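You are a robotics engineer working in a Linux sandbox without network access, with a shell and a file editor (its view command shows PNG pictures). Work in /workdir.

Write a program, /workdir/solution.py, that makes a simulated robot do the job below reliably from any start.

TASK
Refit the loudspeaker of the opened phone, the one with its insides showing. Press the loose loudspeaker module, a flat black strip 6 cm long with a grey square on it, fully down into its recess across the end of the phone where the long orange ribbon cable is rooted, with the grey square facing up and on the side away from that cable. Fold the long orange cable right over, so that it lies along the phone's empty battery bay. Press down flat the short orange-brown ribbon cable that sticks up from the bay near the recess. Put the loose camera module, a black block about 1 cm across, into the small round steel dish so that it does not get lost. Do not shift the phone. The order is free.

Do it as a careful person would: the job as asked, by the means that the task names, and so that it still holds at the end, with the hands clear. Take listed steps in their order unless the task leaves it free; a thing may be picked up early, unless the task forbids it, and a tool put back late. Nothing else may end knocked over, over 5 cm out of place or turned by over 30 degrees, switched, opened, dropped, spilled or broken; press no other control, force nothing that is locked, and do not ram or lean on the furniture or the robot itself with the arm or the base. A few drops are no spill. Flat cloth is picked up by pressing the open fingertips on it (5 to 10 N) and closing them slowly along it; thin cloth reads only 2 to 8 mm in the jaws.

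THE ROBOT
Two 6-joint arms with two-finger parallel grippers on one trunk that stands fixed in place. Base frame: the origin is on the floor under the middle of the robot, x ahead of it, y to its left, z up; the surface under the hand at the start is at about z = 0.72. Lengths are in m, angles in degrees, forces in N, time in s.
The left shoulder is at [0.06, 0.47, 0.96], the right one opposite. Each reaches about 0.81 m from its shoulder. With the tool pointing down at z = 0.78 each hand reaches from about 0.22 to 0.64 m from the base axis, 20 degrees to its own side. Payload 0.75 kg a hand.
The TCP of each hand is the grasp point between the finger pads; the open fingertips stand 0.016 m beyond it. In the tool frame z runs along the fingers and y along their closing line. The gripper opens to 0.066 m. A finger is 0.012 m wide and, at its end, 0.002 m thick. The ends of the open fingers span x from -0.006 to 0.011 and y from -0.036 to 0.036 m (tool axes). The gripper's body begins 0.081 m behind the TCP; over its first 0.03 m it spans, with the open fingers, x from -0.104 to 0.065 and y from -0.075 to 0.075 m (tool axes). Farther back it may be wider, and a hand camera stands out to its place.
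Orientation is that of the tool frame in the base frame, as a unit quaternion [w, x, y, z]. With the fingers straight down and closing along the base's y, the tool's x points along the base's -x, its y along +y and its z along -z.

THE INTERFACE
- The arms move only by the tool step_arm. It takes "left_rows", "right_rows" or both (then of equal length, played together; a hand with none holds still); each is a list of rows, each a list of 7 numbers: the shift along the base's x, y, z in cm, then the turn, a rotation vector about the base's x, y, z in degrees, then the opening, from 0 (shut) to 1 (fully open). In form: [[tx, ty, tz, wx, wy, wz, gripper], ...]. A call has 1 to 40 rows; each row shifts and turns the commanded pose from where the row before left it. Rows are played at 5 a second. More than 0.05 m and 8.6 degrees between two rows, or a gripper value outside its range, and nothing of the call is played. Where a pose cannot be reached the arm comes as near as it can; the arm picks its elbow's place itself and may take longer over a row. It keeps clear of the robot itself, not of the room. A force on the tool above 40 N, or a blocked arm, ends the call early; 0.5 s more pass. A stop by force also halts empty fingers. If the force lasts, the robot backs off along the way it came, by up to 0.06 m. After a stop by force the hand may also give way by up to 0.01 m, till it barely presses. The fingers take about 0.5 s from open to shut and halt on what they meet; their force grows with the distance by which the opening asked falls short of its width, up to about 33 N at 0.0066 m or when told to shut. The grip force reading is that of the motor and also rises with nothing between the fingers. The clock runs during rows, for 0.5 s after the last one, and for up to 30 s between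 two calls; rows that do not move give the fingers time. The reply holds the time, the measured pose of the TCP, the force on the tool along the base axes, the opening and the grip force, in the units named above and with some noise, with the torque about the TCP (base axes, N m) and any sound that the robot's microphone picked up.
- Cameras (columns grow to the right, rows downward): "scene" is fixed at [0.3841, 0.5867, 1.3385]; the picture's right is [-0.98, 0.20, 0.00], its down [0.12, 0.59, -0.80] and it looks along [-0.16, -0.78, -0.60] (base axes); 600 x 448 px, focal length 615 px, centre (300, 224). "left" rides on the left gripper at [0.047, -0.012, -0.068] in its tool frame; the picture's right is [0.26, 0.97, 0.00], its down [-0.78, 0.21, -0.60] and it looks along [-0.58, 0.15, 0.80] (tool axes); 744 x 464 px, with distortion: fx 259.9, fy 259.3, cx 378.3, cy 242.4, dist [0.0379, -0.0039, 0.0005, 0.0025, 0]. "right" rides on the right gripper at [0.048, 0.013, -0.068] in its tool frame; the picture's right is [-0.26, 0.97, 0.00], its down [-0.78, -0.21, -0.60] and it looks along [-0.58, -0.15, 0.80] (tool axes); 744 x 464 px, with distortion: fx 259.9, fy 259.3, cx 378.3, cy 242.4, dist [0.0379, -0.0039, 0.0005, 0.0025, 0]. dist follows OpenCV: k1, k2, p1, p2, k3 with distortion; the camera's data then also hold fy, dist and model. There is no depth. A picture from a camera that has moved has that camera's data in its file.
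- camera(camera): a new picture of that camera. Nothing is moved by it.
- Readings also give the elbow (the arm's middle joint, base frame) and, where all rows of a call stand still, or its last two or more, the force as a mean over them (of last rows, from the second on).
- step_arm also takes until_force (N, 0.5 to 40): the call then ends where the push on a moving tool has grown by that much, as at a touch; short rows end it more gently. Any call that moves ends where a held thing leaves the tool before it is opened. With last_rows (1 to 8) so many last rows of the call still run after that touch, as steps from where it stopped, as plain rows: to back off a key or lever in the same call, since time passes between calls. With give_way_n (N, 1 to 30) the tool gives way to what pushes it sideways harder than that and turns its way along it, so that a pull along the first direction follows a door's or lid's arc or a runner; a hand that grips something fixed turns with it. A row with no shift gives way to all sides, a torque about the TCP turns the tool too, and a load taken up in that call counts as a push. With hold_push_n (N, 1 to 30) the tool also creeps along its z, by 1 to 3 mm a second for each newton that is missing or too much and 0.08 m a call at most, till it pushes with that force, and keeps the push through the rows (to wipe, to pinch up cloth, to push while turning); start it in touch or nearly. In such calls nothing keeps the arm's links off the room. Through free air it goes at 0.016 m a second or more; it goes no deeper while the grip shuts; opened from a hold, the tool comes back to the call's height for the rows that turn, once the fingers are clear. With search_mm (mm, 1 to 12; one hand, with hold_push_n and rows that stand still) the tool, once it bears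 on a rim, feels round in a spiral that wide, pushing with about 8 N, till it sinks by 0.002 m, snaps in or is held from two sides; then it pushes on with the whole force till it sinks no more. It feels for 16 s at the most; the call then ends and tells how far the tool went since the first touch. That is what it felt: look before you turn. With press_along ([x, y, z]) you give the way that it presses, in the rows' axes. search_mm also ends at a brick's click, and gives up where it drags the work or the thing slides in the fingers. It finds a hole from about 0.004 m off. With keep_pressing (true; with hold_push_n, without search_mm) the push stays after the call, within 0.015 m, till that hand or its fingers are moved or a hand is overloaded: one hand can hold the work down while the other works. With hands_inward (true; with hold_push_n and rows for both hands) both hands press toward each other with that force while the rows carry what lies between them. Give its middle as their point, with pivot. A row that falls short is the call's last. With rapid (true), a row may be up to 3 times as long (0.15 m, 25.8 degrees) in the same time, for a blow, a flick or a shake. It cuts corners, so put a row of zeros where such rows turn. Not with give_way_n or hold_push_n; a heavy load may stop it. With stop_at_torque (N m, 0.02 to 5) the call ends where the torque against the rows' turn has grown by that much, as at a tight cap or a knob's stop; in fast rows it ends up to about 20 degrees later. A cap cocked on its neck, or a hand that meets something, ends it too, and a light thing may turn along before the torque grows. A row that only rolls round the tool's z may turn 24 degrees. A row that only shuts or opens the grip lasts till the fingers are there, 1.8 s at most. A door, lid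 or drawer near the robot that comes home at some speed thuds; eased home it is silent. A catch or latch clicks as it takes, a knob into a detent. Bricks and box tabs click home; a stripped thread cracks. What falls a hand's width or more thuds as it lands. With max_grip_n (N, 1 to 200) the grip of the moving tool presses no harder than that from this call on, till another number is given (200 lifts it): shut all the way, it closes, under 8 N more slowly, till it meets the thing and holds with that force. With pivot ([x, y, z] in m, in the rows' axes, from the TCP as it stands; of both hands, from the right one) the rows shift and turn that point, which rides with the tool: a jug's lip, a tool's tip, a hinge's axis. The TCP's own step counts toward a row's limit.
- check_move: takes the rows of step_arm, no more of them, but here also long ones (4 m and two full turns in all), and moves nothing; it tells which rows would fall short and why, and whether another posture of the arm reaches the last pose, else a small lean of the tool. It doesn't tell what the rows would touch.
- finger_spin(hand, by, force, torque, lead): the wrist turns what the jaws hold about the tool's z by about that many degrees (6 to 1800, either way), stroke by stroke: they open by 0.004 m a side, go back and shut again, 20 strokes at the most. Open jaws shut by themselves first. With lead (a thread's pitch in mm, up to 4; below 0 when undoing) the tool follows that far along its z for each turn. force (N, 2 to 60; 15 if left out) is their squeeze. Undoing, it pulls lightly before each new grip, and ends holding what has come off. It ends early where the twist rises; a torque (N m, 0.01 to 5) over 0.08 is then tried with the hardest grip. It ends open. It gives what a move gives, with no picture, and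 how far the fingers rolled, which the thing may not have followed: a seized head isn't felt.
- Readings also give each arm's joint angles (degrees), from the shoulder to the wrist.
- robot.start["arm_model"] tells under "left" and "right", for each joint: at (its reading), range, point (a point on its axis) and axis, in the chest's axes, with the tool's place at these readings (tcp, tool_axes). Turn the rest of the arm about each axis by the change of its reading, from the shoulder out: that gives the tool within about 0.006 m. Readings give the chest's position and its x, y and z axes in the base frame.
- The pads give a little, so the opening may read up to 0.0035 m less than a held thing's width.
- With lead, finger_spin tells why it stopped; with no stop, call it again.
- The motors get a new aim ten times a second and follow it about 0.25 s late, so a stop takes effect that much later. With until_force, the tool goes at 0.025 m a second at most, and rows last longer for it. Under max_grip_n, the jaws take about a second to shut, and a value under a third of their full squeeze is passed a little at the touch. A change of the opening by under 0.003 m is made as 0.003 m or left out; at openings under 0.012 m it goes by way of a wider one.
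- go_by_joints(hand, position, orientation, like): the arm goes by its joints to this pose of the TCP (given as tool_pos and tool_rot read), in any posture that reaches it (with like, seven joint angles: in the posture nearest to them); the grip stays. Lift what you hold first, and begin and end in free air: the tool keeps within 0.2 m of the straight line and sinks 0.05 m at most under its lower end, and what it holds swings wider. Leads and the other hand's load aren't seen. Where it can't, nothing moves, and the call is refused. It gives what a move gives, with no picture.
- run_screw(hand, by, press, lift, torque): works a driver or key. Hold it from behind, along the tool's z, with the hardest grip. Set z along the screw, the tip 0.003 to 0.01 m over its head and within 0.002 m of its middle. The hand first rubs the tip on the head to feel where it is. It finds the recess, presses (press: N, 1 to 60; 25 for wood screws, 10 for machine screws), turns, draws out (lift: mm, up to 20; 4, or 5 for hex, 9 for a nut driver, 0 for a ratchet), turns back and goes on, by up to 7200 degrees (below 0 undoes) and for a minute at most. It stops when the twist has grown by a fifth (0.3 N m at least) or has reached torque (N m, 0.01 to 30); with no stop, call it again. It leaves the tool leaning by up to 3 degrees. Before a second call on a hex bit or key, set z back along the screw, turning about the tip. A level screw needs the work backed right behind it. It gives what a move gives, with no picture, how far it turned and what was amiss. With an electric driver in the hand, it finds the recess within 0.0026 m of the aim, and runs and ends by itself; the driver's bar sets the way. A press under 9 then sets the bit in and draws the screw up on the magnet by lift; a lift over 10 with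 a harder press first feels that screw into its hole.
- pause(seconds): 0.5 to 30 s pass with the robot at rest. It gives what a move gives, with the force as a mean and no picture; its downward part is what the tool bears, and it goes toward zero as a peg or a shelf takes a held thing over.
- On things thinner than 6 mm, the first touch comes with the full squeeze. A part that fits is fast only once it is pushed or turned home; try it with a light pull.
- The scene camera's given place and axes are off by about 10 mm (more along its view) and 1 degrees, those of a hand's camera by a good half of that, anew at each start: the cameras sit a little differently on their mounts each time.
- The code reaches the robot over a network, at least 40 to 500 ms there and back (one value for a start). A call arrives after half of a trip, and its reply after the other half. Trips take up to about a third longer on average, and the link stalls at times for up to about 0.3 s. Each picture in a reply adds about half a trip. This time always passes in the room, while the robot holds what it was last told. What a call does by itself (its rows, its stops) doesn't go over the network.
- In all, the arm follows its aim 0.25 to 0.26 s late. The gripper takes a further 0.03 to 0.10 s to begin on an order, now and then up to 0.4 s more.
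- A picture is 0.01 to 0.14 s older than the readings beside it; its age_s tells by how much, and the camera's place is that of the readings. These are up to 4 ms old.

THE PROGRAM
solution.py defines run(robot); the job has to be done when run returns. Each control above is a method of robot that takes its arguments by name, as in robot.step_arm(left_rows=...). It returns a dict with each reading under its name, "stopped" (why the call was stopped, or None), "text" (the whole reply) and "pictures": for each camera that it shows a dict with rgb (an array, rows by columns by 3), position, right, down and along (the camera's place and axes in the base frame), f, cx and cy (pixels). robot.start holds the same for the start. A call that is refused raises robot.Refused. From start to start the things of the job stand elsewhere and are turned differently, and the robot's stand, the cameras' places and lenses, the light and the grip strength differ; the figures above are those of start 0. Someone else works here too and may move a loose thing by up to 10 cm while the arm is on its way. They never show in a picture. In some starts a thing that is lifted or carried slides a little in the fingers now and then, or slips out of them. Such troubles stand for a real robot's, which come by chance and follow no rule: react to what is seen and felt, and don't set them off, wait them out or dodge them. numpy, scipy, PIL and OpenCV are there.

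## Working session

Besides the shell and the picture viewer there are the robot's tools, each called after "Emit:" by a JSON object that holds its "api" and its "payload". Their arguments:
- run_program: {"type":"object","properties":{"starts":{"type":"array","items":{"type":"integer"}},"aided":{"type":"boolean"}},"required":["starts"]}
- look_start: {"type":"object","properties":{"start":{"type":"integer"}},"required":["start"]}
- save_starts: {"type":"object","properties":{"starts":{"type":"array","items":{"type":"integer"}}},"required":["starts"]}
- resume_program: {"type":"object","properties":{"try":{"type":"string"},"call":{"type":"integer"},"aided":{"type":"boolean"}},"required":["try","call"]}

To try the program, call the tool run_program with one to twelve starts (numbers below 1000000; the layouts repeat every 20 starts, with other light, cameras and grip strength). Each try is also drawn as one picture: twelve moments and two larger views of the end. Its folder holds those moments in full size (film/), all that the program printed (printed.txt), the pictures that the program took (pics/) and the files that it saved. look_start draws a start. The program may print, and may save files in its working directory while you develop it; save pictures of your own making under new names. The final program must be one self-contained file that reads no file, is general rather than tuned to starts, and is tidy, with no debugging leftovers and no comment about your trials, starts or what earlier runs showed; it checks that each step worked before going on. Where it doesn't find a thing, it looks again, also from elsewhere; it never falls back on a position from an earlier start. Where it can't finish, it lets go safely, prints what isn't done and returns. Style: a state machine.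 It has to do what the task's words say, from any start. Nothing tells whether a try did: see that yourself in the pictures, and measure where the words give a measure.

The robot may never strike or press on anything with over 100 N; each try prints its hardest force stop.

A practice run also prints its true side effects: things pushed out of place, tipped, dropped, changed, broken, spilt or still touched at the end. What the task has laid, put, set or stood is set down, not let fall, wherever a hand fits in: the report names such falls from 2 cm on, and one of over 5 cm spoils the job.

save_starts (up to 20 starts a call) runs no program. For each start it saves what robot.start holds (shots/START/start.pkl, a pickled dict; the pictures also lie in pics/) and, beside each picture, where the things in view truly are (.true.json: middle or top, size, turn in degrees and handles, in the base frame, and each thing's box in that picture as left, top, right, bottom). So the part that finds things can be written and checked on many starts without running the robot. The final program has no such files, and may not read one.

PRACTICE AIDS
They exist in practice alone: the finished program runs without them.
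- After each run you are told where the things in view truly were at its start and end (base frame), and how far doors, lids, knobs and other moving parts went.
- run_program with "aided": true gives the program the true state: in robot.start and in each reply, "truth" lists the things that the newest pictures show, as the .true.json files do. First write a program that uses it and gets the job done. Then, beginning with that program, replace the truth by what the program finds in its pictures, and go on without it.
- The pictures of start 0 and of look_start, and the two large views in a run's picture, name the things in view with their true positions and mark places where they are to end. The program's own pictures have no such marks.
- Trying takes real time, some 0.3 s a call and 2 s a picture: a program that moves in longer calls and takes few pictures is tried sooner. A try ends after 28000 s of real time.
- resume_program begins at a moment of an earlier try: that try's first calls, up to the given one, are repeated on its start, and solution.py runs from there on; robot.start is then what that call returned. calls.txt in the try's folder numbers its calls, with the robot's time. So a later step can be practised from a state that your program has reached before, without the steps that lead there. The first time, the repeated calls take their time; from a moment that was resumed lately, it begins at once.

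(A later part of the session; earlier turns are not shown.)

```bash
cd /workdir; cat src/30_arm.py src/40_bench.py
```

```text
# ---------------------------------------------------------------- arms

JOINTS = [0, 1, 3, 4, 5, 6]                             # the readings that belong to real joints
TIP_CORNER = 6.3 * MM                                   # from the middle of a finger's end to where it touches
WRIST_BACK = 0.216                                      # from the fingertips to the wrist's centre
STIFFNESS = np.array([150, 200, 340, 90, 90, 22])       # N m per radian
FRICTION = np.radians([0.15, 1.3, 0.35, 0.25, 0.35, 0.25])  # how far each joint trails its command
JITTER = np.radians([0.1, 0.25, 0.4, 0.15, 0.3, 0.2])   # scatter of where each joint comes to rest
SPARE = np.radians([4, 3, 20, 4, 4, 12])                # kept from each joint's limits
TOUCH_FORCE = 6.5                                       # newtons; a little more than the joints' friction reads as
BODY_FRONT, BODY_TOP = 0.187, 0.92                      # the platform that the arms stand on
HAND_CORNERS = np.array([(x, y, z) for x, y in ((-0.107, -0.03), (-0.107, 0.03), (0.075, -0.04), (0.075, 0.04), (0, -0.08), (0, 0.08))
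                         for z in (-0.1, -0.17)])
OFFSET_SPREAD = np.r_[np.radians([0.5, 0.5, 0.5, 4, 4, 6, 0.4, 0.4]), [4 * MM] * 3, [1 * MM] * 3]


def stance(point, heading, lean):
    """Fingertip pose with a level closing line and the lowest part of the fingers' ends at this point.

    At heading 0 the camera is on the far side of the hand; a positive lean swings the fingers its way.
    """
    R = turn(Z * heading) @ turn(-Y * lean) @ np.diag([1, -1, -1])
    ahead = TIP_HALF_WIDTH * np.clip(lean / 0.4, -0.8, 0.8)
    return Pose(R, np.add(point, turn(Z * heading) @ (ahead, 0, TIP_CORNER * abs(np.sin(lean)))))


class Arm:
    """One arm, steered by the true pose of its fingertips in spite of friction and false readings."""

    def __init__(self, robot, side):
        self.robot, self.side = robot, side
        self.sign = 1 if side == "left" else -1
        model, chest = robot.start["arm_model"][side], np.array(robot.start["chest position"])
        self.zero, self.limits = np.radians(model["at"])[JOINTS], np.radians(model["range"])[JOINTS]
        self.pivots, self.axes = np.array(model["point"])[JOINTS] + chest, unit(model["axis"])[JOINTS]
        self.shoulder = self.pivots[1]
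        self.rest, self.ready = stance((0.36, 0.32 * self.sign, 1.0), np.pi, 0), stance((0.38, 0.1 * self.sign, 0.93), np.pi, 0)
        tool_axes = Rotation.from_matrix(np.array(model["tool_axes"]).T).as_matrix()
        self.tool = Pose(tool_axes, chest + model["tcp"])
        self.offsets = np.zeros(14)     # six joints, tilt and shift of the arm's foot, shift of the fingers
        self.gaps, self.gap = [], np.zeros(6)
        self._take(robot.start)
        self.given_mount = self.mount = self._read_tip().inv() @ given_place(robot.start["pictures"][side])
        self.command, self.grip = self.joints.copy(), self.opening
        self._forget_trail()

    def _forget_trail(self):
        """Each joint comes to rest off its command by a sag and by its friction; both are learnt on the way."""
        self.trail = np.stack([np.zeros(6), FRICTION], 1)
        self.trail_doubt = np.array([np.diag([np.radians(1.5), f / 4]) ** 2 for f in FRICTION])

    # -- kinematics

    def forward(self, joints):
        """Fingertip pose and Jacobian for these joint angles."""
        chain, axes, pivots = Pose(), [], []
        for axis, pivot, angle in zip(self.axes, self.pivots, joints - self.zero):
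            axes.append(chain.R @ axis)
            pivots.append(chain @ pivot)
            R = turn(axis * angle)
            chain = chain @ Pose(R, pivot - R @ pivot)
        tip = chain @ self.tool @ TIP
        return tip, np.vstack([np.cross(axes, tip.t - pivots).T, np.transpose(axes)])

    def inverse(self, tip, seed):
        """Joint angles near `seed` that give this fingertip pose, or None."""
        joints = np.array(seed)
        for _ in range(40):
            pose, J = self.forward(joints)
            error = pose.step_to(tip)
            if np.abs(error).max() < 1e-5:
                return joints
            step = np.linalg.solve(J.T @ J + 1e-6 * np.eye(6), J.T @ error)
            joints += step * min(1, 0.3 / np.abs(step).max())
        return None

    def _corrections(self, offsets):
        tilt = turn((*offsets[6:8], 0))
        return Pose(tilt, self.shoulder - tilt @ self.shoulder + offsets[8:11]), Pose(t=offsets[11:])

    def modelled(self, joints, offsets=None):
        """The true pose of the fingertips at these joint readings."""
        offsets = self.offsets if offsets is None else offsets
        foot, fingers = self._corrections(offsets)
        return foot @ self.forward(joints + offsets[:6])[0] @ fingers

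    @property
    def tip(self):
        return self.modelled(self.joints)

    def joints_for(self, tip, seed=None):
        """The joint readings at which the fingertips truly have this pose, or None."""
        foot, fingers = self._corrections(self.offsets)
        if seed is None:
            reach = tip.t - self.shoulder
            swing = np.arctan2(-self.sign * reach[1], reach[0])
            seed = np.array([swing, 0.4, 1.5, 0, 1.1, wrapped(swing + np.pi + self.sign * tip.yaw)])
        joints = self.inverse(foot.inv() @ tip @ fingers.inv(), seed + self.offsets[:6])
        return None if joints is None else seed + wrapped(joints - self.offsets[:6] - seed)

    def reaches(self, tip, least_spare=SPARE):
        """The joint readings for this pose if it is within easy reach and clear of the robot's body, else None."""
        if np.linalg.norm(tip @ (-Z * WRIST_BACK) - self.shoulder) > 0.65:
            return None
        joints = self.joints_for(tip)
        if joints is None:
            return None
        spare = np.minimum(joints - self.limits[:, 0], self.limits[:, 1] - joints)
        corners = self.forward(joints)[0] @ HAND_CORNERS
        clear = (corners[:, 0] > BODY_FRONT) | (corners[:, 2] > BODY_TOP)
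        clear &= (tip @ HAND_CORNERS)[:, 2] > TABLE + 0.028
        return joints if (spare > least_spare).all() and clear.all() else None

    # -- readings

    def _read_tip(self):
        w, x, y, z = self.reply[self.side + "_tool_rot"]
        return Pose(Rotation.from_quat([x, y, z, w]).as_matrix(), self.reply[self.side + "_tool_pos"]) @ TIP

    def _take(self, reply):
        self.reply = reply
        coarse = np.radians(reply[self.side + "_joint angles"])[JOINTS]
        tip = self._read_tip()
        fine = self.inverse(tip.moved(self.gap[:3] + tip.R @ self.gap[3:]), coarse)
        self.joints = coarse if fine is None else fine
        self.opening = reply[self.side + "_gripper_width"]
        self.force = np.array(reply[self.side + "_ft_force"])

    def _learn_gap(self, tip):
        """The readings miss the pose that comes with a picture by a fixed shift in base axes and one in tool axes."""
        self.gaps.append(np.c_[np.eye(3), tip.R, np.clip(tip.t - self._read_tip().t, -3 * MM, 3 * MM)])
        rows = np.vstack(self.gaps + [0.2 * np.eye(6, 7)])
        self.gap = np.linalg.lstsq(rows[:, :6], rows[:, 6], rcond=None)[0]

    @property
    def holding(self):
        return self.grip == 0 and self.opening > 2 * MM

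    def photograph(self):
        picture = self.robot.camera(camera=self.side)["pictures"][self.side]
        tip = given_place(picture) @ self.given_mount.inv()
        self._learn_gap(tip)
        joints = self.inverse(tip, self.joints)
        if joints is not None:
            self.joints = joints
        view = View(picture, self, self.joints)
        view.pose = self.tip @ self.mount
        return view

    # -- motion

    def _play(self, commands, **options):
        """Send the motors through these joint commands, one row each or more where the step is long."""
        commands = np.clip(commands, *(self.limits + (0.01, -0.01)).T)
        rows, before = [], self.forward(self.command)[0] @ TIP.inv()
        for command in commands:
            after = self.forward(command)[0] @ TIP.inv()
            step = before.step_to(after)
            parts = int(max(np.linalg.norm(step[:3]) / 0.048, np.linalg.norm(step[3:]) / 0.145)) + 1
            row = [*(step[:3] * 100 / parts), *np.degrees(step[3:] / parts), np.clip(self.grip / FULL_OPENING, 0, 1)]
            rows += [[float(value) for value in row]] * parts
            before = after
        self.command = commands[-1]
        for first in range(0, len(rows), 40):
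            self._take(self.robot.step_arm(**{self.side + "_rows": rows[first:first + 40]}, **options))
            if self.reply["stopped"] or "out of reach" in self.reply["text"]:
                self.command = self.joints.copy()
                self._forget_trail()
                raise Failed(f"the {self.side} arm did not get there: {self.reply['stopped'] or 'out of reach'}")

    def _learn_trail(self, goal, way, travel):
        """Update each joint's sag and friction from how far it missed its goal."""
        for k in np.flatnonzero(np.abs(way) > 0.5):
            row, doubt = np.array([1, -way[k]]), self.trail_doubt[k]
            doubt += np.diag([np.radians(0.02) + 0.02 * travel, FRICTION[k] * (0.02 + 0.2 * min(travel, 1))]) ** 2
            gain = doubt @ row / (row @ doubt @ row + JITTER[k] ** 2)
            self.trail[k] = np.clip(self.trail[k] + gain * (self.joints[k] - goal[k]),
                                    (-0.07, 0.3 * FRICTION[k]), (0.07, 2 * FRICTION[k]))
            doubt -= np.outer(gain, row @ doubt)

    def _path(self, tips, pace):
        """Joint goals, one a row, that take the fingertips along straight lines through these poses."""
        goals, place = [self.joints], self.tip.t
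        for tip in tips:
            first, last = goals[-1], self.joints_for(tip)
            if last is None:
                raise Failed(f"the {self.side} arm cannot reach {tip.t.round(3)}")
            roll = first[5] + wrapped(last[5] - first[5])
            last[5] = roll if abs(roll) < np.radians(190) else wrapped(roll)
            last = np.clip(last, *self.limits.T)
            count = int(max(np.linalg.norm(tip.t - place) / pace, np.abs(last - first).max() / min(8 * pace, 0.13))) + 1
            for share in np.arange(1, count) / count:
                between = first + share * (last - first)
                straight = self.joints_for(Pose(self.modelled(between).R, place + share * (tip.t - place)), between)
                goals.append(between if straight is None else straight)
            goals.append(last)
            place = tip.t
        return goals

    def follow(self, tips, pace=0.02, free=True):
        """Move the fingertips through these poses, `pace` a row, pushing each joint through its friction."""
        goals = self._path(tips, pace)
        sag, friction = self.trail.T
        way, anchor, commands = np.zeros(6), goals[0], []
        for goal in goals[1:]:
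            moving = np.abs(goal - anchor) > np.radians(0.025)
            way, anchor = np.where(moving, np.sign(goal - anchor), way), np.where(moving, goal, anchor)
            commands.append(goal - sag + way * friction)
        eased = goals[-1] - sag + way * friction * (1, 0.3, 0.7, 1, 1, 1)
        self._play(commands + [commands[-1]] * 2 + [eased] * free)
        if free:
            self._learn_trail(goals[-1], way, np.linalg.norm((goals[-1] - goals[0])[:5]))

    def go(self, tip, pace=0.02, within=2 * MM, within_height=1.5 * MM):
        """Move to this pose and correct until the fingertips rest that close to it, sideways and in height."""
        if np.linalg.norm(self.tip.t - tip.t) > 3 * MM:
            self.follow([tip], pace)
        for _ in range(24):
            error = self.tip.step_to(tip)
            aside = np.linalg.norm(error[:2])
            if abs(error[2]) > max(within, within_height) or aside > 4 * MM or np.linalg.norm(error[3:]) > 0.05:
                self.follow([tip], pace)
            elif aside > within or abs(error[5]) * 0.04 > within:
                self._nudge(error)
            else:
                return
        if np.linalg.norm(self.tip.t - tip.t) > 2 * MM + within:
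            raise Failed(f"the {self.side} hand does not settle at {tip.t.round(3)}")

    def _nudge(self, error):
        """Take out most of a small error: sideways with the wrist, whose joints stick least, in height with the shoulder."""
        J, share = self.forward(self.joints)[1], np.array([0.2, 0, 0, 1, 1, 1])
        step = 0.6 * share * (np.linalg.pinv(J[[0, 1, 5]] * share) @ error[[0, 1, 5]])
        step[1] = 0.5 * error[2] / J[2, 1]
        self._play([self.command + step])

    def touch_down(self, tip, beyond=4 * MM):
        """Lower the fingertips until they touch, or to at most `beyond` under this pose; gives how much higher they stop."""
        self.follow([tip.moved(Z * max(3.5 * MM - beyond, MM))], 5 * MM, free=False)
        for _ in range(12):
            before = self.tip.t[2]
            left = before - tip.t[2] + beyond
            if left < 0.4 * MM:
                break
            self._play([self.command + self._yield(-Z * np.clip(left / (2.5 * MM), 0.4, 2))] * 2)
            if before - self.tip.t[2] < 0.25 * MM and self.force[2] > TOUCH_FORCE:
                break
        return self.tip.t[2] - tip.t[2]

    def correct_height(self, error):
        """Take out an error in the fingertips' height that a touch has shown."""
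        self.offsets[10] -= error

    def lift_off(self):
        """Leave a surface by the shoulder alone, so that the fingertips do not drag on it."""
        self._play([self.joints - self.trail[:, 0] - np.eye(6)[1] * (self.trail[1, 1] + 0.015)] * 2)

    def _yield(self, force):
        """By how much the joints' commands must lead for the fingertips to exert this force."""
        return self.forward(self.joints)[1][:3].T @ force / STIFFNESS

    def press(self, force):
        """From a light touch, push down until the force reads about this much."""
        for _ in range(6):
            missing = min(force - self.force[2], 35 - np.linalg.norm(self.force))
            if missing < 3:
                return
            self._play([self.command + self._yield(-Z * min(missing / 2, 8))] * 4)

    def set_opening(self, width, **options):
        self.grip = width
        self._play([self.command] * 3, **options)

    def park(self):
        """Go to a resting place off to the side, from free air; this also makes the motors' aim known again."""
        tool, self.command = self.rest @ TIP.inv(), self.inverse(self.rest, self.joints_for(self.rest))
        x, y, z, w = Rotation.from_matrix(tool.R).as_quat().tolist()
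        self._take(self.robot.go_by_joints(hand=self.side, position=tool.t.tolist(), orientation=[w, x, y, z],
                                           like=np.degrees(np.insert(self.command, 2, 0)).tolist()))
        self._forget_trail()


def calibrate(arms, views):
    """Find each camera's mount, then the offsets under which all views agree on the table's grain."""
    own = [[view for view in views if view.arm is arm] for arm in arms]
    for arm, group in zip(arms, own):
        arm.mount = find_mount(group, arm.given_mount)
    pairs = [pair for group in own for pair in itertools.combinations(group, 2)] + list(zip(*own))

    def cameras(offsets):
        return {view: arm.modelled(view.joints, part) @ arm.mount
                for arm, group, part in zip(arms, own, np.split(offsets, 2)) for view in group}

    def misfit(offsets):
        poses = cameras(offsets)
        return np.concatenate([grain_misfit(a, poses[a], rays, poses[b], twins) for a, b, rays, twins in matches])

    offsets = np.concatenate([arm.offsets for arm in arms])
    for search in (0.04, 0.02, 0.003):
        for view, pose in cameras(offsets).items():
            view.pose = pose
        matches = [(a, b, *match_grain(a, b, search)) for a, b in pairs]
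        matches = [match for match in matches if len(match[2])]
        if len(matches) < len(views):
            raise Failed("too little of the table's grain was matched")
        offsets = solve(misfit, offsets, np.tile(OFFSET_SPREAD, 2), rounds=6)
    if np.median(np.abs(misfit(offsets))) > 0.8:
        raise Failed("the views do not agree")
    for view, pose in cameras(offsets).items():
        view.pose = pose
    for arm, part in zip(arms, np.split(offsets, 2)):
        arm.offsets = part

# ---------------------------------------------------------------- the bench

CLEAR = TABLE + 0.125       # fingertips at this height pass over a standing cable
CARRY = TABLE + 0.025       # things are carried just over the dish's rim
GRIP_FORCE = 20             # newtons
BENCH, BENCH_SPAN = (0.44, 0, TABLE), (0.24, 0.34)
OVER_PHONE = (0, 0.055, 0.03)   # in the phone's frame
LEANS = np.radians(np.arange(-40, 31, 5))
# Fingertips' place (y toward the hand's own side), heading (toward the other side) and lean, in degrees.
SURVEY = [((0.38, 0.10, 0.91), -170, 0), ((0.40, 0.10, 0.89), -90, 10), ((0.42, 0.10, 0.89), 10, 25),
          ((0.50, 0.02, 0.88), 25, 35), ((0.38, -0.02, 0.87), 20, 25), ((0.38, 0.08, 0.86), -25, 0)]
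LOOKOUTS = [((0.33, 0.12, 0.93), 0, 20), ((0.46, 0.14, 0.93), -20, 20), ((0.44, 0.02, 0.90), 20, 30)]

Option = collections.namedtuple("Option", "cost poses")


def awkward(lean):
    """Cost of a lean: a little toward the camera's side gives the best view."""
    return abs(lean - 0.1) + max(-lean, 0)


def hover(tip, height=CLEAR):
    """The pose drawn back along the fingers to this height."""
    return tip @ Pose(t=Z * min((height - tip.t[2]) / tip.R[2, 2], 0))


def raised(tip, height=CARRY):
    """The pose straight above or below, at this height."""
    return tip.moved(Z * (height - tip.t[2]))


def level(pose):
    """The same place and heading, flat on the table."""
    return Pose.flat(*pose.t[:2], pose.yaw)


def apart(first, second):
    return np.linalg.norm((first.t - second.t)[:2])


class Bench:
    """Both arms at the bench, and what they know of the things on it."""

    def __init__(self, robot):
        self.arms = [Arm(robot, "left"), Arm(robot, "right")]
        self.arm = None         # the working arm; the other rests at the side
        self.places = {}        # where each thing was last seen
        self.views = []         # pictures of the bench as it is now
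        self.view = None        # the last picture in which a thing was spotted
        self.bumps = []         # places where the fingers could not get down to the table
        self.source = None      # the fingertips' pose where the held thing was gripped
        self.held = None        # that thing's pose in the fingertip frame

    # -- getting about

    def choose(self, options, arms=None, spare=SPARE):
        """The arm and poses of the cheapest option that one arm reaches without unwinding its wrist, or None."""
        reaches = functools.cache(lambda arm, pose: None if arm.reaches(hover(pose), spare) is None else arm.reaches(pose, spare))
        for _, poses in sorted(options, key=lambda option: option.cost):
            stretch = {arm: max(np.linalg.norm(pose.t - arm.shoulder) for pose in poses) - 0.05 * (arm is self.arm)
                       for arm in arms or self.arms}
            for arm in sorted(stretch, key=stretch.get):
                joints = list(itertools.takewhile(lambda q: q is not None, (reaches(arm, pose) for pose in poses)))
                if len(joints) == len(poses) and np.ptp(np.array(joints)[:, 5]) < 1.2 * np.pi:
                    return arm, poses
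        return None

    def insist(self, options, arms=None):
        """As `choose`, but if need be close to the joints' limits."""
        options = list(options)
        plan = self.choose(options, arms) or self.choose(options, arms, SPARE / 5)
        if plan is None:
            raise Failed("the place is out of reach")
        return plan

    def rise(self):
        """Draw the working hand straight up, then back to a clear height."""
        tip = self.arm.tip
        if tip.t[2] < CLEAR - 0.01:
            lifted = raised(tip, max(CARRY, tip.t[2]))
            self.arm.follow([lifted, hover(lifted)], 0.012)

    def use(self, arm):
        """Make this arm the working one, or neither; the other goes out of the way."""
        if self.arm not in (arm, None):
            self.rise()
            self.arm.follow([self.arm.ready, self.arm.rest], 0.04)
        before, self.arm = self.arm, arm
        if arm not in (before, None):
            arm.follow([arm.ready], 0.04)

    def come_over(self, arm, tip, opening=FULL_OPENING):
        self.use(arm)
        self.rise()
        arm.grip = opening
        arm.follow([hover(tip)], 0.03)

    # -- looking

    def tour(self, arm, stations, shift=(0, 0, 0)):
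        views = []
        for point, heading, lean in stations:
            point = np.add(point, shift) * (1, arm.sign, 1)
            self.come_over(arm, stance(point, -arm.sign * np.radians(heading), np.radians(lean)))
            views.append(arm.photograph())
        return views

    def find(self, shape):
        """Where the thing was last seen; if that is not known, look for it from above with either hand."""
        views = []
        for arm in sorted(self.arms, key=lambda arm: arm is not self.arm):
            if self.places.get(shape) is None:
                self.views = views = views + self.tour(arm, LOOKOUTS)
                self.places[shape] = shape.locate(views, BENCH, BENCH_SPAN)
        if self.places[shape] is None:
            raise Failed(f"the {shape.name} is not to be seen")
        return self.places[shape]

    def spot(self, shape):
        """Look at a thing from where the hand is, and note its place."""
        self.view = view = self.arm.photograph()
        was = self.places[shape]
        pose, visible, agreeing = shape.fit([view], level(was), shape.lying)
        if visible < 0.3 or agreeing < 0.75:
            pose = shape.locate([view], level(was).t, (0.14, 0.14))
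        elif shape is MODULE:   # so small that a fit may hold on to part of it
            pose = shape.locate([view], pose.t, (0.006, 0.006)) or pose
        self.places[shape] = pose
        if pose is None:
            raise Moved(f"the {shape.name} is not where it was")
        if apart(pose, was) > 0.01:
            self.views = [view]

    def confirm(self, shape, pose):
        """Look at a thing again; gives `pose`, which was planned for its last place, put right for its true one."""
        was = level(self.places[shape])
        self.spot(shape)
        now = level(self.places[shape])
        turned = 0 if shape is DISH else wrapped(now.yaw - was.yaw, np.pi / 2)
        righted = Pose.flat(*now.t[:2], was.yaw + turned) @ was.inv() @ pose
        if apart(now, was) > 0.01 or (abs(turned) > 0.2 and shape is not MODULE) or self.arm.reaches(righted, SPARE / 4) is None:
            raise Moved(f"the {shape.name} has been moved")
        return righted

    def cluttered(self, points):
        """The share of these points of the table that no view shows bare, or where the fingers have met something."""
        bare = np.any([sample(view.wood * view.clear, view.project(points)) > 0.5 for view in self.views], 0)
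        for bump in self.bumps:
            bare &= np.linalg.norm(points - bump, axis=-1) > 8 * MM
        return 1 - bare.mean(-1)

    # -- loose things

    def grips(self, shape, quarters=range(4), most_clutter=1):
        """Ways to grip a thing that lies on the table, as (cost, fingertip pose); odd quarters close along its length."""
        place, ways = level(self.find(shape)), []
        for quarter in quarters:
            frame = place @ Pose(turn(Z * quarter * np.pi / 2))
            gap = self.opening_for(shape, frame) / 2
            footprints = frame @ [(x * MM, side * (gap + y * MM), 0) for x in (-6, 0, 6) for y in (0, 3, 6) for side in (-1, 1)]
            clutter = self.cluttered(footprints)
            if clutter <= most_clutter:
                ways += [(4 * clutter + 0.5 * (quarter % 2) + awkward(lean), stance(frame.t, frame.yaw, lean)) for lean in LEANS]
        return ways

    def opening_for(self, shape, tip):
        return min(np.ptp(shape.tops @ self.places[shape].R.T @ tip.R[:, 1]) + 0.011, FULL_OPENING)

    def pick(self, shape, arm, grasp):
        """Grip a thing that lies on the table, and lift it a little."""
        self.come_over(arm, grasp, self.opening_for(shape, grasp))
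        grasp = self.confirm(shape, grasp)
        arm.go(hover(grasp, TABLE + 0.03), 0.015, 2 * MM)
        grasp = self.confirm(shape, grasp)
        arm.go(grasp.moved(Z * 8 * MM), 0.008, 0.7 * MM)
        error = arm.touch_down(grasp)
        if error > 3 * MM:
            self.bumps += [grasp @ (Y * side * arm.opening / 2) for side in (-1, 1)]
            raise Failed(f"the fingers met something beside the {shape.name}")
        self.source = grasp
        self.take(shape, grasp.inv() @ level(self.places[shape]))
        arm.correct_height(error)

    def take(self, shape, held):
        """Close the fingers on a thing that has this pose in their frame, and lift it a little."""
        arm, self.held, self.places[shape] = self.arm, held, None
        arm.set_opening(0, max_grip_n=GRIP_FORCE)
        if not arm.holding or not -7 * MM < arm.opening - np.ptp((held @ shape.tops)[:, 1]) < 1 * MM:
            self.release()
            raise Failed(f"the fingers did not close on the {shape.name} alone")
        arm.follow([raised(arm.tip)], 6 * MM)
        if not arm.holding:
            raise Failed(f"the {shape.name} is not in the fingers")

    def release(self):
        self.source = None
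        self.arm.set_opening(min(self.arm.opening + 0.01, FULL_OPENING))
        self.rise()

    def set_down(self, tip):
        """Carry the held thing over to where the fingertips have this pose, and let go of it there."""
        self.arm.follow([raised(self.arm.tip, max(CARRY, self.arm.tip.t[2])), raised(tip)], 0.012)
        self.arm.go(tip.moved(Z * 8 * MM), 6 * MM, 2 * MM)
        self.arm.follow([tip.moved(Z * 1.5 * MM)], 4 * MM)
        self.release()

    def bring_closer(self, shape, goal):
        """Move a thing that no grip takes straight to its goal to a bare spot as near to that goal as can be."""
        self.places[shape] = None
        place, grips = level(self.find(shape)), self.grips(shape)
        radius = np.hypot(*shape.tops[:, :2].T).max() + 0.018
        room = np.array([(x, y, 0) for x in np.linspace(-1, 1, 11) for y in np.linspace(-1, 1, 11) if np.hypot(x, y) <= 1])
        spots = Grid(Pose(t=BENCH), 0.12, 0.22, 0.02).points().reshape(-1, 3)
        moves = [(20 * clutter, Pose.flat(*spot[:2], goal.yaw if shape is SPEAKER else place.yaw))
                 for spot, clutter in zip(spots, self.cluttered(spots[:, None] + radius * room)) if clutter < 0.05]
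        arm, (grasp, drop) = self.insist(Option(cost + crowding + 10 * apart(move, goal), [grasp, move @ place.inv() @ grasp])
                                         for cost, grasp in grips for crowding, move in moves)
        self.pick(shape, arm, grasp)
        self.set_down(drop)

    # -- the phone

    def look_at_phone(self, points=(), quarters=(0, 2)):
        """Look at the phone from above; gives the poses that take the same hand's fingertips through these points of it.

        In quarters 0 and 2 the fingers close along the phone's length.
        """
        phone = level(self.find(PHONE))
        marks = phone @ np.array([OVER_PHONE, *points[::max(len(points) // 3, 1)], *points[-1:]])
        arm, poses = self.insist(Option(awkward(lean), [stance(mark, phone.yaw + quarter * np.pi / 2, lean) for mark in marks])
                                 for quarter in quarters for lean in LEANS)
        self.come_over(arm, poses[0])
        over = self.confirm(PHONE, poses[0])
        return [over.moved(level(self.places[PHONE]).R @ np.subtract(point, OVER_PHONE)) for point in points]

    def look_from(self, point):
        """A view with the fingers pointing at this point of the phone's frame."""
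        phone = level(self.places[PHONE])
        arm, (pose,) = self.insist(Option(awkward(lean), [stance(phone @ point, phone.yaw + half * np.pi, lean)])
                                   for half in (0, 1) for lean in LEANS)
        self.come_over(arm, pose)
        return arm.photograph()

    def track_phone(self, view):
        """Note the phone's place exactly, from a view close to its recess."""
        was = level(self.places[PHONE])
        pose, _, agreeing = max((PHONE_CLOSE.fit([view], was @ Pose(t=Y * shift * MM), NEAR) for shift in (0, -2.5, 2.5)),
                                key=lambda fit: fit[2])
        if agreeing < 0.55:
            raise Failed("the phone is not clear in the picture")
        self.places[PHONE] = pose

    def stroke(self, points, opening):
        """Sweep the fingertips through these points of the phone's frame; shut ones end with a touch."""
        poses = self.look_at_phone(points)
        arm = self.arm
        self.come_over(arm, poses[0], opening)
        arm.go(poses[0].moved(Z * 0.02), 0.015, 2 * MM)
        arm.go(poses[0], 0.01, 1.5 * MM)
        arm.follow(poses[1:-1], 5 * MM)
        if not opening:
            arm.touch_down(poses[-1])
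            arm.lift_off()
        self.rise()
```

```bash
cd /workdir; cat src/10_geometry.py src/20_views.py
```

```text
"""Refit a phone's loudspeaker, lay down its two ribbon cables and put its camera module in the dish.

Each hand calibrates its camera on its own fingertips and its joints on the grain of the table.
All lengths are in metres; angles are in radians unless a name says otherwise.
"""
import collections
import functools
import itertools

import cv2
import numpy as np
from scipy.spatial.transform import Rotation

TABLE = 0.72
MM = 0.001
X, Y, Z = np.eye(3)


class Failed(Exception):
    """A step did not work; the message says what was seen."""


class Moved(Failed):
    """A thing is no longer where a move was planned for."""


# ---------------------------------------------------------------- geometry

def turn(vector):
    """Rotation matrix of a rotation vector."""
    return cv2.Rodrigues(np.array(vector, float))[0]


def turn_vector(matrix):
    return Rotation.from_matrix(matrix).as_rotvec()


def unit(vectors):
    vectors = np.asarray(vectors, float)
    return vectors / np.maximum(np.linalg.norm(vectors, axis=-1, keepdims=True), 1e-12)


def wrapped(angle, period=2 * np.pi):
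    return (angle + period / 2) % period - period / 2


class Pose:
    """A rigid placement; `pose @ other` chains placements or maps points."""

    def __init__(self, R=np.eye(3), t=(0, 0, 0)):
        self.R, self.t = np.array(R, float), np.array(t, float)

    @classmethod
    def flat(cls, x, y, yaw, z=TABLE):
        return cls(turn(Z * yaw), (x, y, z))

    def __matmul__(self, other):
        if isinstance(other, Pose):
            return Pose(self.R @ other.R, self.R @ other.t + self.t)
        return np.asarray(other, float) @ self.R.T + self.t

    def inv(self):
        return Pose(self.R.T, -self.t @ self.R)

    def moved(self, step):
        """Shifted by step[:3] and, if given, turned about its own origin by step[3:]."""
        return Pose(turn(step[3:]) @ self.R if len(step) > 3 else self.R, self.t + step[:3])

    def step_to(self, other):
        return np.r_[other.t - self.t, turn_vector(other.R @ self.R.T)]

    @property
    def yaw(self):
        return np.arctan2(self.R[1, 0], self.R[0, 0])


def solve(misfit, x, spread, softness=0.7, rounds=4):
    """Robust least squares: minimise misfit(x), with x expected within `spread` of zero."""
    x, prior = np.array(x, float), np.ones(len(x)) / np.square(spread)
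    for _ in range(rounds):
        r = misfit(x)
        J = np.stack([(misfit(x + 1e-6 * e) - r) / 1e-6 for e in np.eye(len(x))], 1)
        scale = max(softness, 1.5 * np.median(np.abs(r))) if len(r) else softness
        weighted = J.T / (1 + (r / scale) ** 2)
        x -= np.linalg.solve(weighted @ J + np.diag(prior), weighted @ r + prior * x)
    return x


# ---------------------------------------------------------------- pictures

TIP = Pose(t=(0.0035, 0, 0.016))        # middle of the fingers' ends, in the tool frame
TIP_HALF_WIDTH = 4.9 * MM
TIP_THICKNESS = 2.1 * MM
FULL_OPENING = 0.066
OUTER_EDGE = np.array([0.205, 0.43, -1])    # run of a finger's edges, back from its end
INNER_EDGE = np.array([-0.354, 0.096, -1])


def sample(image, pixels):
    """Values of a one-channel float image at these pixels; NaN outside it."""
    flat = pixels.reshape(1, -1, 2).astype(np.float32)
    parts = [cv2.remap(image, flat[:, i:i + 30000], None, cv2.INTER_LINEAR, borderValue=np.nan)
             for i in range(0, flat.shape[1], 30000)]
    return np.concatenate(parts, 1).reshape(pixels.shape[:-1])


def blurred(image, sigma, weight=None):
    if weight is None:
        return cv2.GaussianBlur(image, (0, 0), sigma)
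    return blurred(image * weight, sigma) / (blurred(weight, sigma) + 1e-6)


def disc(size):
    return cv2.getStructuringElement(cv2.MORPH_ELLIPSE, (size, size))


def given_place(picture):
    axes = np.array([picture["right"], picture["down"], picture["along"]]).T
    return Pose(Rotation.from_matrix(axes).as_matrix(), picture["position"])


class Grid:
    """A level raster of points around the origin of `frame`; rows run along its x, columns along its y."""

    def __init__(self, frame, half_x, half_y, cell):
        self.frame, self.cell = frame, cell
        self.half = np.array([round(half_x / cell), round(half_y / cell)])

    def at(self, cells):
        xy = (np.asarray(cells, float) - self.half) * self.cell
        return self.frame @ np.concatenate([xy, np.zeros_like(xy[..., :1])], -1)

    def cell_of(self, points):
        return (self.frame.inv() @ points)[..., :2] / self.cell + self.half

    def points(self):
        return self.at(np.moveaxis(np.indices(2 * self.half + 1), 0, -1))


class View:
    """A hand camera's picture, with the camera's true pose once that is known."""

    def __init__(self, picture, arm, joints):
        self.arm, self.joints, self.opening = arm, joints, arm.opening
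        self.pose = given_place(picture)
        self.focal = np.array([picture["f"], picture.get("fy", picture["f"])])
        self.centre = np.array([picture["cx"], picture["cy"]]) - 0.5
        self.dist = np.array(picture.get("dist", np.zeros(5)), float)
        self.rgb = picture["rgb"].astype(np.float32)
        self.grey = self.rgb.mean(2)
        self._sort_pixels()

    def _sort_pixels(self):
        """Take the table's colour as the reference for tint and brightness, and mask the bare table."""
        smooth = blurred(self.rgb, 1.2) + 4
        level = smooth.mean(2)
        red, blue = np.log(smooth[..., 0] / smooth[..., 1]), np.log(smooth[..., 2] / smooth[..., 1])
        sandy = (level > 0.5 * np.percentile(level, 90)) & (red - blue > 0.2)
        if sandy.sum() < 1000:
            sandy = level >= np.percentile(level, 90)
        self.table_level = np.median(level[sandy])
        self.red = red - np.median(red[sandy])
        self.yellow = blue / min(np.median(blue[sandy]), -0.1)
        self.light = level / self.table_level
        tan = blurred(self.rgb[..., :2].mean(2) - self.rgb[..., 2], 0.7)
        self.tan = np.clip(tan / max(np.median(tan[sandy]), 10), -0.2, 1)
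        wood = (np.abs(self.red) < 0.13) & (self.yellow > 0.3) & (self.yellow < 1.7) & (self.light > 0.4)
        wood = cv2.morphologyEx(wood.astype(np.uint8), cv2.MORPH_OPEN, disc(5))
        _, labels, stats, _ = cv2.connectedComponentsWithStats(1 - wood)
        speck = stats[:, cv2.CC_STAT_AREA] < 500
        speck[np.unique(labels[self.light < 0.3])] = False
        self.wood = (wood | speck[labels]).astype(np.float32)

    @property
    def cell(self):
        """What one pixel covers on the table below the camera."""
        return (self.pose.t[2] - TABLE) / self.focal[0]

    def project(self, points, pose=None):
        local = (pose or self.pose).inv() @ points
        depth = np.maximum(local[..., 2], 1e-3)
        x, y = local[..., 0] / depth, local[..., 1] / depth
        k1, k2, p1, p2, _ = self.dist
        r = np.minimum(x * x + y * y, 6)
        gain = 1 + k1 * r + k2 * r * r
        bent = np.stack([x * gain + 2 * p1 * x * y + p2 * (r + 2 * x * x),
                         y * gain + 2 * p2 * x * y + p1 * (r + 2 * y * y)], -1)
        return bent * self.focal + self.centre

    def rays(self, pixels):
        bent = ((np.asarray(pixels, float) - self.centre) / self.focal).reshape(-1, 1, 2)
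        straight = cv2.undistortPointsIter(bent, np.eye(3), self.dist, None, None, (3, 20, 1e-9)).reshape(-1, 2)
        return np.c_[straight, np.ones(len(straight))]

    def ground(self, rays, pose=None, z=TABLE):
        pose = pose or self.pose
        way = rays @ pose.R.T
        return pose.t + way * ((z - pose.t[2]) / np.minimum(way[:, 2], -1e-3))[:, None]

    def from_above(self, grid, *images):
        """The images as they would look on the grid; NaN where the picture does not reach."""
        pixels = self.project(grid.points()).astype(np.float32)
        return [cv2.remap(image, pixels, None, cv2.INTER_LINEAR, borderValue=(np.nan,) * 3) for image in images]

    def detail(self, points):
        """How many pixels cover a square millimetre of the table at these points."""
        away = points - self.pose.t
        depth = np.maximum(away @ self.pose.R[:, 2], 0.5 * np.linalg.norm(away, axis=-1))
        return (self.focal[0] * MM) ** 2 * np.abs(away[..., 2]) / depth ** 3

    def clear(self):
        """1 where the hand's own fingers do not hide the room."""
        mask = np.ones(self.grey.shape, np.uint8)
        for side in (-1, 1):
            rings = []
            for back, front, rear, inner, outer in ((0, 4.9, -4.9, 0, 2.1), (35, 15, -17.5, 3, 17.5),
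                                                    (50, 22, -23, 4, 32), (75, 24, -27, 4, 36), (100, 24, -27, 4, 36)):
                rings.append([(x * MM, side * (self.opening / 2 + y * MM), -back * MM)
                              for x in (front, rear) for y in (inner, outer)])
            for near, far in zip(rings, rings[1:]):
                corners = np.array(near + far)
                spans = np.linspace(corners[:, None], corners[None], 9).reshape(-1, 3)
                spans = spans[(self.arm.mount.inv() @ spans)[:, 2] > 0.008]
                if len(spans):
                    pixels = np.clip(self.project(spans, self.arm.mount), -3000, 3000)
                    cv2.fillConvexPoly(mask, cv2.convexHull(np.round(pixels).astype(np.int32)), 0)
        return cv2.erode(mask, disc(5)).astype(np.float32)


class Edges:
    """Points on the edges of a thing, each with the edge's run and the direction to its brighter side."""

    def __init__(self, lines, spacing):
        rows = []
        for start, end, brighter in lines:
            start, end = np.array(start, float), np.array(end, float)
            count = max(2, round(np.linalg.norm(end - start) / spacing))
            rows += [(start + (end - start) * (k + 1) / (count + 1), unit(end - start), unit(brighter))
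                     for k in range(count)]
        self.points, self.run, self.brighter = np.moveaxis(np.array(rows), 1, 0)

    def seen(self, view, camera):
        """Pixels and pixel normals of the edges, for a camera placed in the thing's frame."""
        pixels = view.project(self.points, camera)
        normals = unit(view.project(self.points + 1e-4 * self.run, camera) - pixels)[:, ::-1] * (1, -1)
        side = ((view.project(self.points + 1e-4 * self.brighter, camera) - pixels) * normals).sum(1)
        return pixels, normals * np.where(side < 0, -1, 1)[:, None]

    def find(self, view, image, camera, reach, least, clear=None):
        """Look across each edge for the rise in brightness; gives a misfit function and who was found."""
        pixels, normals = self.seen(view, camera)
        steps = np.arange(-reach - 1.5, reach + 1.6, 0.5)
        profile = sample(image, pixels[:, None] + normals[:, None] * steps[:, None])
        rise, steps = np.nan_to_num(profile[:, 4:] - profile[:, :-4], nan=-1), steps[2:-2]
        best = (rise * (1 - 0.3 * (steps / reach) ** 2))[:, 1:-1].argmax(1) + 1
        before, peak, after = (rise[np.arange(len(best)), best + k] for k in (-1, 0, 1))
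        offset = steps[best] + 0.25 * np.clip((before - after) / np.minimum(before - 2 * peak + after, -1e-9), -2, 2)
        visible = np.isfinite(profile).all(1) if clear is None else sample(clear, pixels) > 0.99
        found = visible & (peak > least) & (peak > 0.9 * np.maximum(before, after))
        points, marks, normals = self.points[found], (pixels + normals * offset[:, None])[found], normals[found]
        return lambda pose: ((view.project(points, pose) - marks) * normals).sum(1), found, visible


def finger_edges(opening):
    lines = []
    for side in (-1, 1):
        mirror = np.array([1, side, 1])
        front = np.array([TIP_HALF_WIDTH, opening / 2, 0]) * mirror
        rear = front * (-1, 1, 1)
        outer = front + Y * side * TIP_THICKNESS
        lines += [(front, rear, Z - Y * side), (outer, outer + 0.025 * OUTER_EDGE * mirror, X + Y * side),
                  (rear, rear + 0.025 * INNER_EDGE * mirror, -X - Y * side)]
    return Edges(lines, 1.5 * MM)


def find_mount(views, nominal):
    """The camera's pose in the fingertip frame, from the fingers' outline in pictures at one opening."""
    view, edges = views[0], finger_edges(views[0].opening)
    image = np.minimum(np.max([v.grey / v.table_level for v in views], 0), 0.85).astype(np.float32)
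    pixels, normals = edges.seen(view, nominal)
    shift = np.zeros(3)
    for span, step, across in ((0.02, 0.002, 5), (0.003, 0.0007, 2.5)):
        ticks = np.arange(-span, span + 1e-9, step)
        shifts = shift + np.array(list(itertools.product(ticks, ticks, 2 * ticks))) @ nominal.R.T
        pixels, soft = view.project(edges.points - shifts[:, None], nominal), blurred(image, across / 2)
        contrast = sample(soft, pixels + normals * across) - sample(soft, pixels - normals * across)
        shift = shifts[np.nan_to_num(contrast).mean(1).argmax()]
    step = np.r_[shift, 0, 0, 0]
    for reach in (5, 3, 2):
        misfit, found, _ = edges.find(view, image, nominal.moved(step), reach, 0.06)
        step = solve(lambda s: misfit(nominal.moved(s)), step, [0.03] * 3 + [0.025] * 3, 0.4)
    if (np.abs(misfit(nominal.moved(step))) < 0.7).sum() < 0.6 * len(found):
        raise Failed("the fingertips are not clear in the picture")
    return nominal.moved(step)


def match_grain(first, second, search):
    """Rays of the same marks in the table's grain, as seen in two views."""
    none, half = np.zeros((0, 3)), 10
    low = min(first, second, key=lambda v: v.cell)
    cell, span = max(first.cell, second.cell), 1.5 * (low.pose.t[2] - TABLE)
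    grid = Grid(Pose(t=(*low.ground(Z[None])[0, :2], TABLE)), span, span, cell)
    textures, masks = [], []
    for view in (first, second):
        shade = blurred(np.log(view.rgb[..., :2].mean(2) + 10), 0.6 * cell / view.cell)
        shade, mask = np.nan_to_num(view.from_above(grid, shade, cv2.erode(view.wood, disc(5))))
        mask = (mask > 0.99).astype(np.float32)
        textures.append((blurred(shade, 0.8, mask) - blurred(shade, 5, mask)) * mask)
        masks.append(cv2.blur(mask, (2 * half + 1,) * 2))
    usable = ((masks[0] > 0.9) & (masks[1] > 0.7)).astype(np.uint8)
    corners = cv2.goodFeaturesToTrack(textures[0], 200, 0.003, 9, mask=usable, blockSize=7)
    if corners is None:
        return none, none
    reach = int(search / cell) + 2
    here, there = (np.pad(texture, half + reach) for texture in textures)
    size, pairs = 2 * half + 1, []
    for col, row in corners.reshape(-1, 2).astype(int):
        score = cv2.matchTemplate(there[row:row + size + 2 * reach, col:col + size + 2 * reach],
                                  here[row + reach:row + reach + size, col + reach:col + reach + size],
                                  cv2.TM_CCOEFF_NORMED)
        i, j = np.unravel_index(score.argmax(), score.shape)
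        if score[i, j] < 0.6 or min(i, j) == 0 or max(i, j) == 2 * reach:
            continue
        w = score[i - 1:i + 2, j - 1:j + 2]
        skew = (w[2, 2] + w[0, 0] - w[0, 2] - w[2, 0]) / 4
        bend = np.array([[w[2, 1] + w[0, 1] - 2 * w[1, 1], skew], [skew, w[1, 2] + w[1, 0] - 2 * w[1, 1]]])
        if np.linalg.eigvalsh(bend).max() < -0.015:
            fine = np.linalg.solve(bend, [w[0, 1] - w[2, 1], w[1, 0] - w[1, 2]]) / 2
            pairs.append([row, col, row + i - reach + fine[0], col + j - reach + fine[1]])
    if len(pairs) < 10:
        return none, none
    pairs = np.array(pairs)
    _, agree = cv2.findHomography(pairs[:, :2], pairs[:, 2:], cv2.USAC_MAGSAC, 1.5)
    if agree is None or agree.sum() < 10:
        return none, none
    pairs = pairs[agree.ravel() > 0]
    local = first.pose.inv() @ grid.at(pairs[:, :2]), second.pose.inv() @ grid.at(pairs[:, 2:])
    return [points / points[:, 2:] for points in local]


def grain_misfit(view, pose, rays, other_pose, other_rays):
    """By how many pixels the table marks of one view miss their twins in another."""
    local = other_pose.inv() @ view.ground(rays, pose)
    return ((local[:, :2] / local[:, 2:] - other_rays[:, :2]) * view.focal).ravel()
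```

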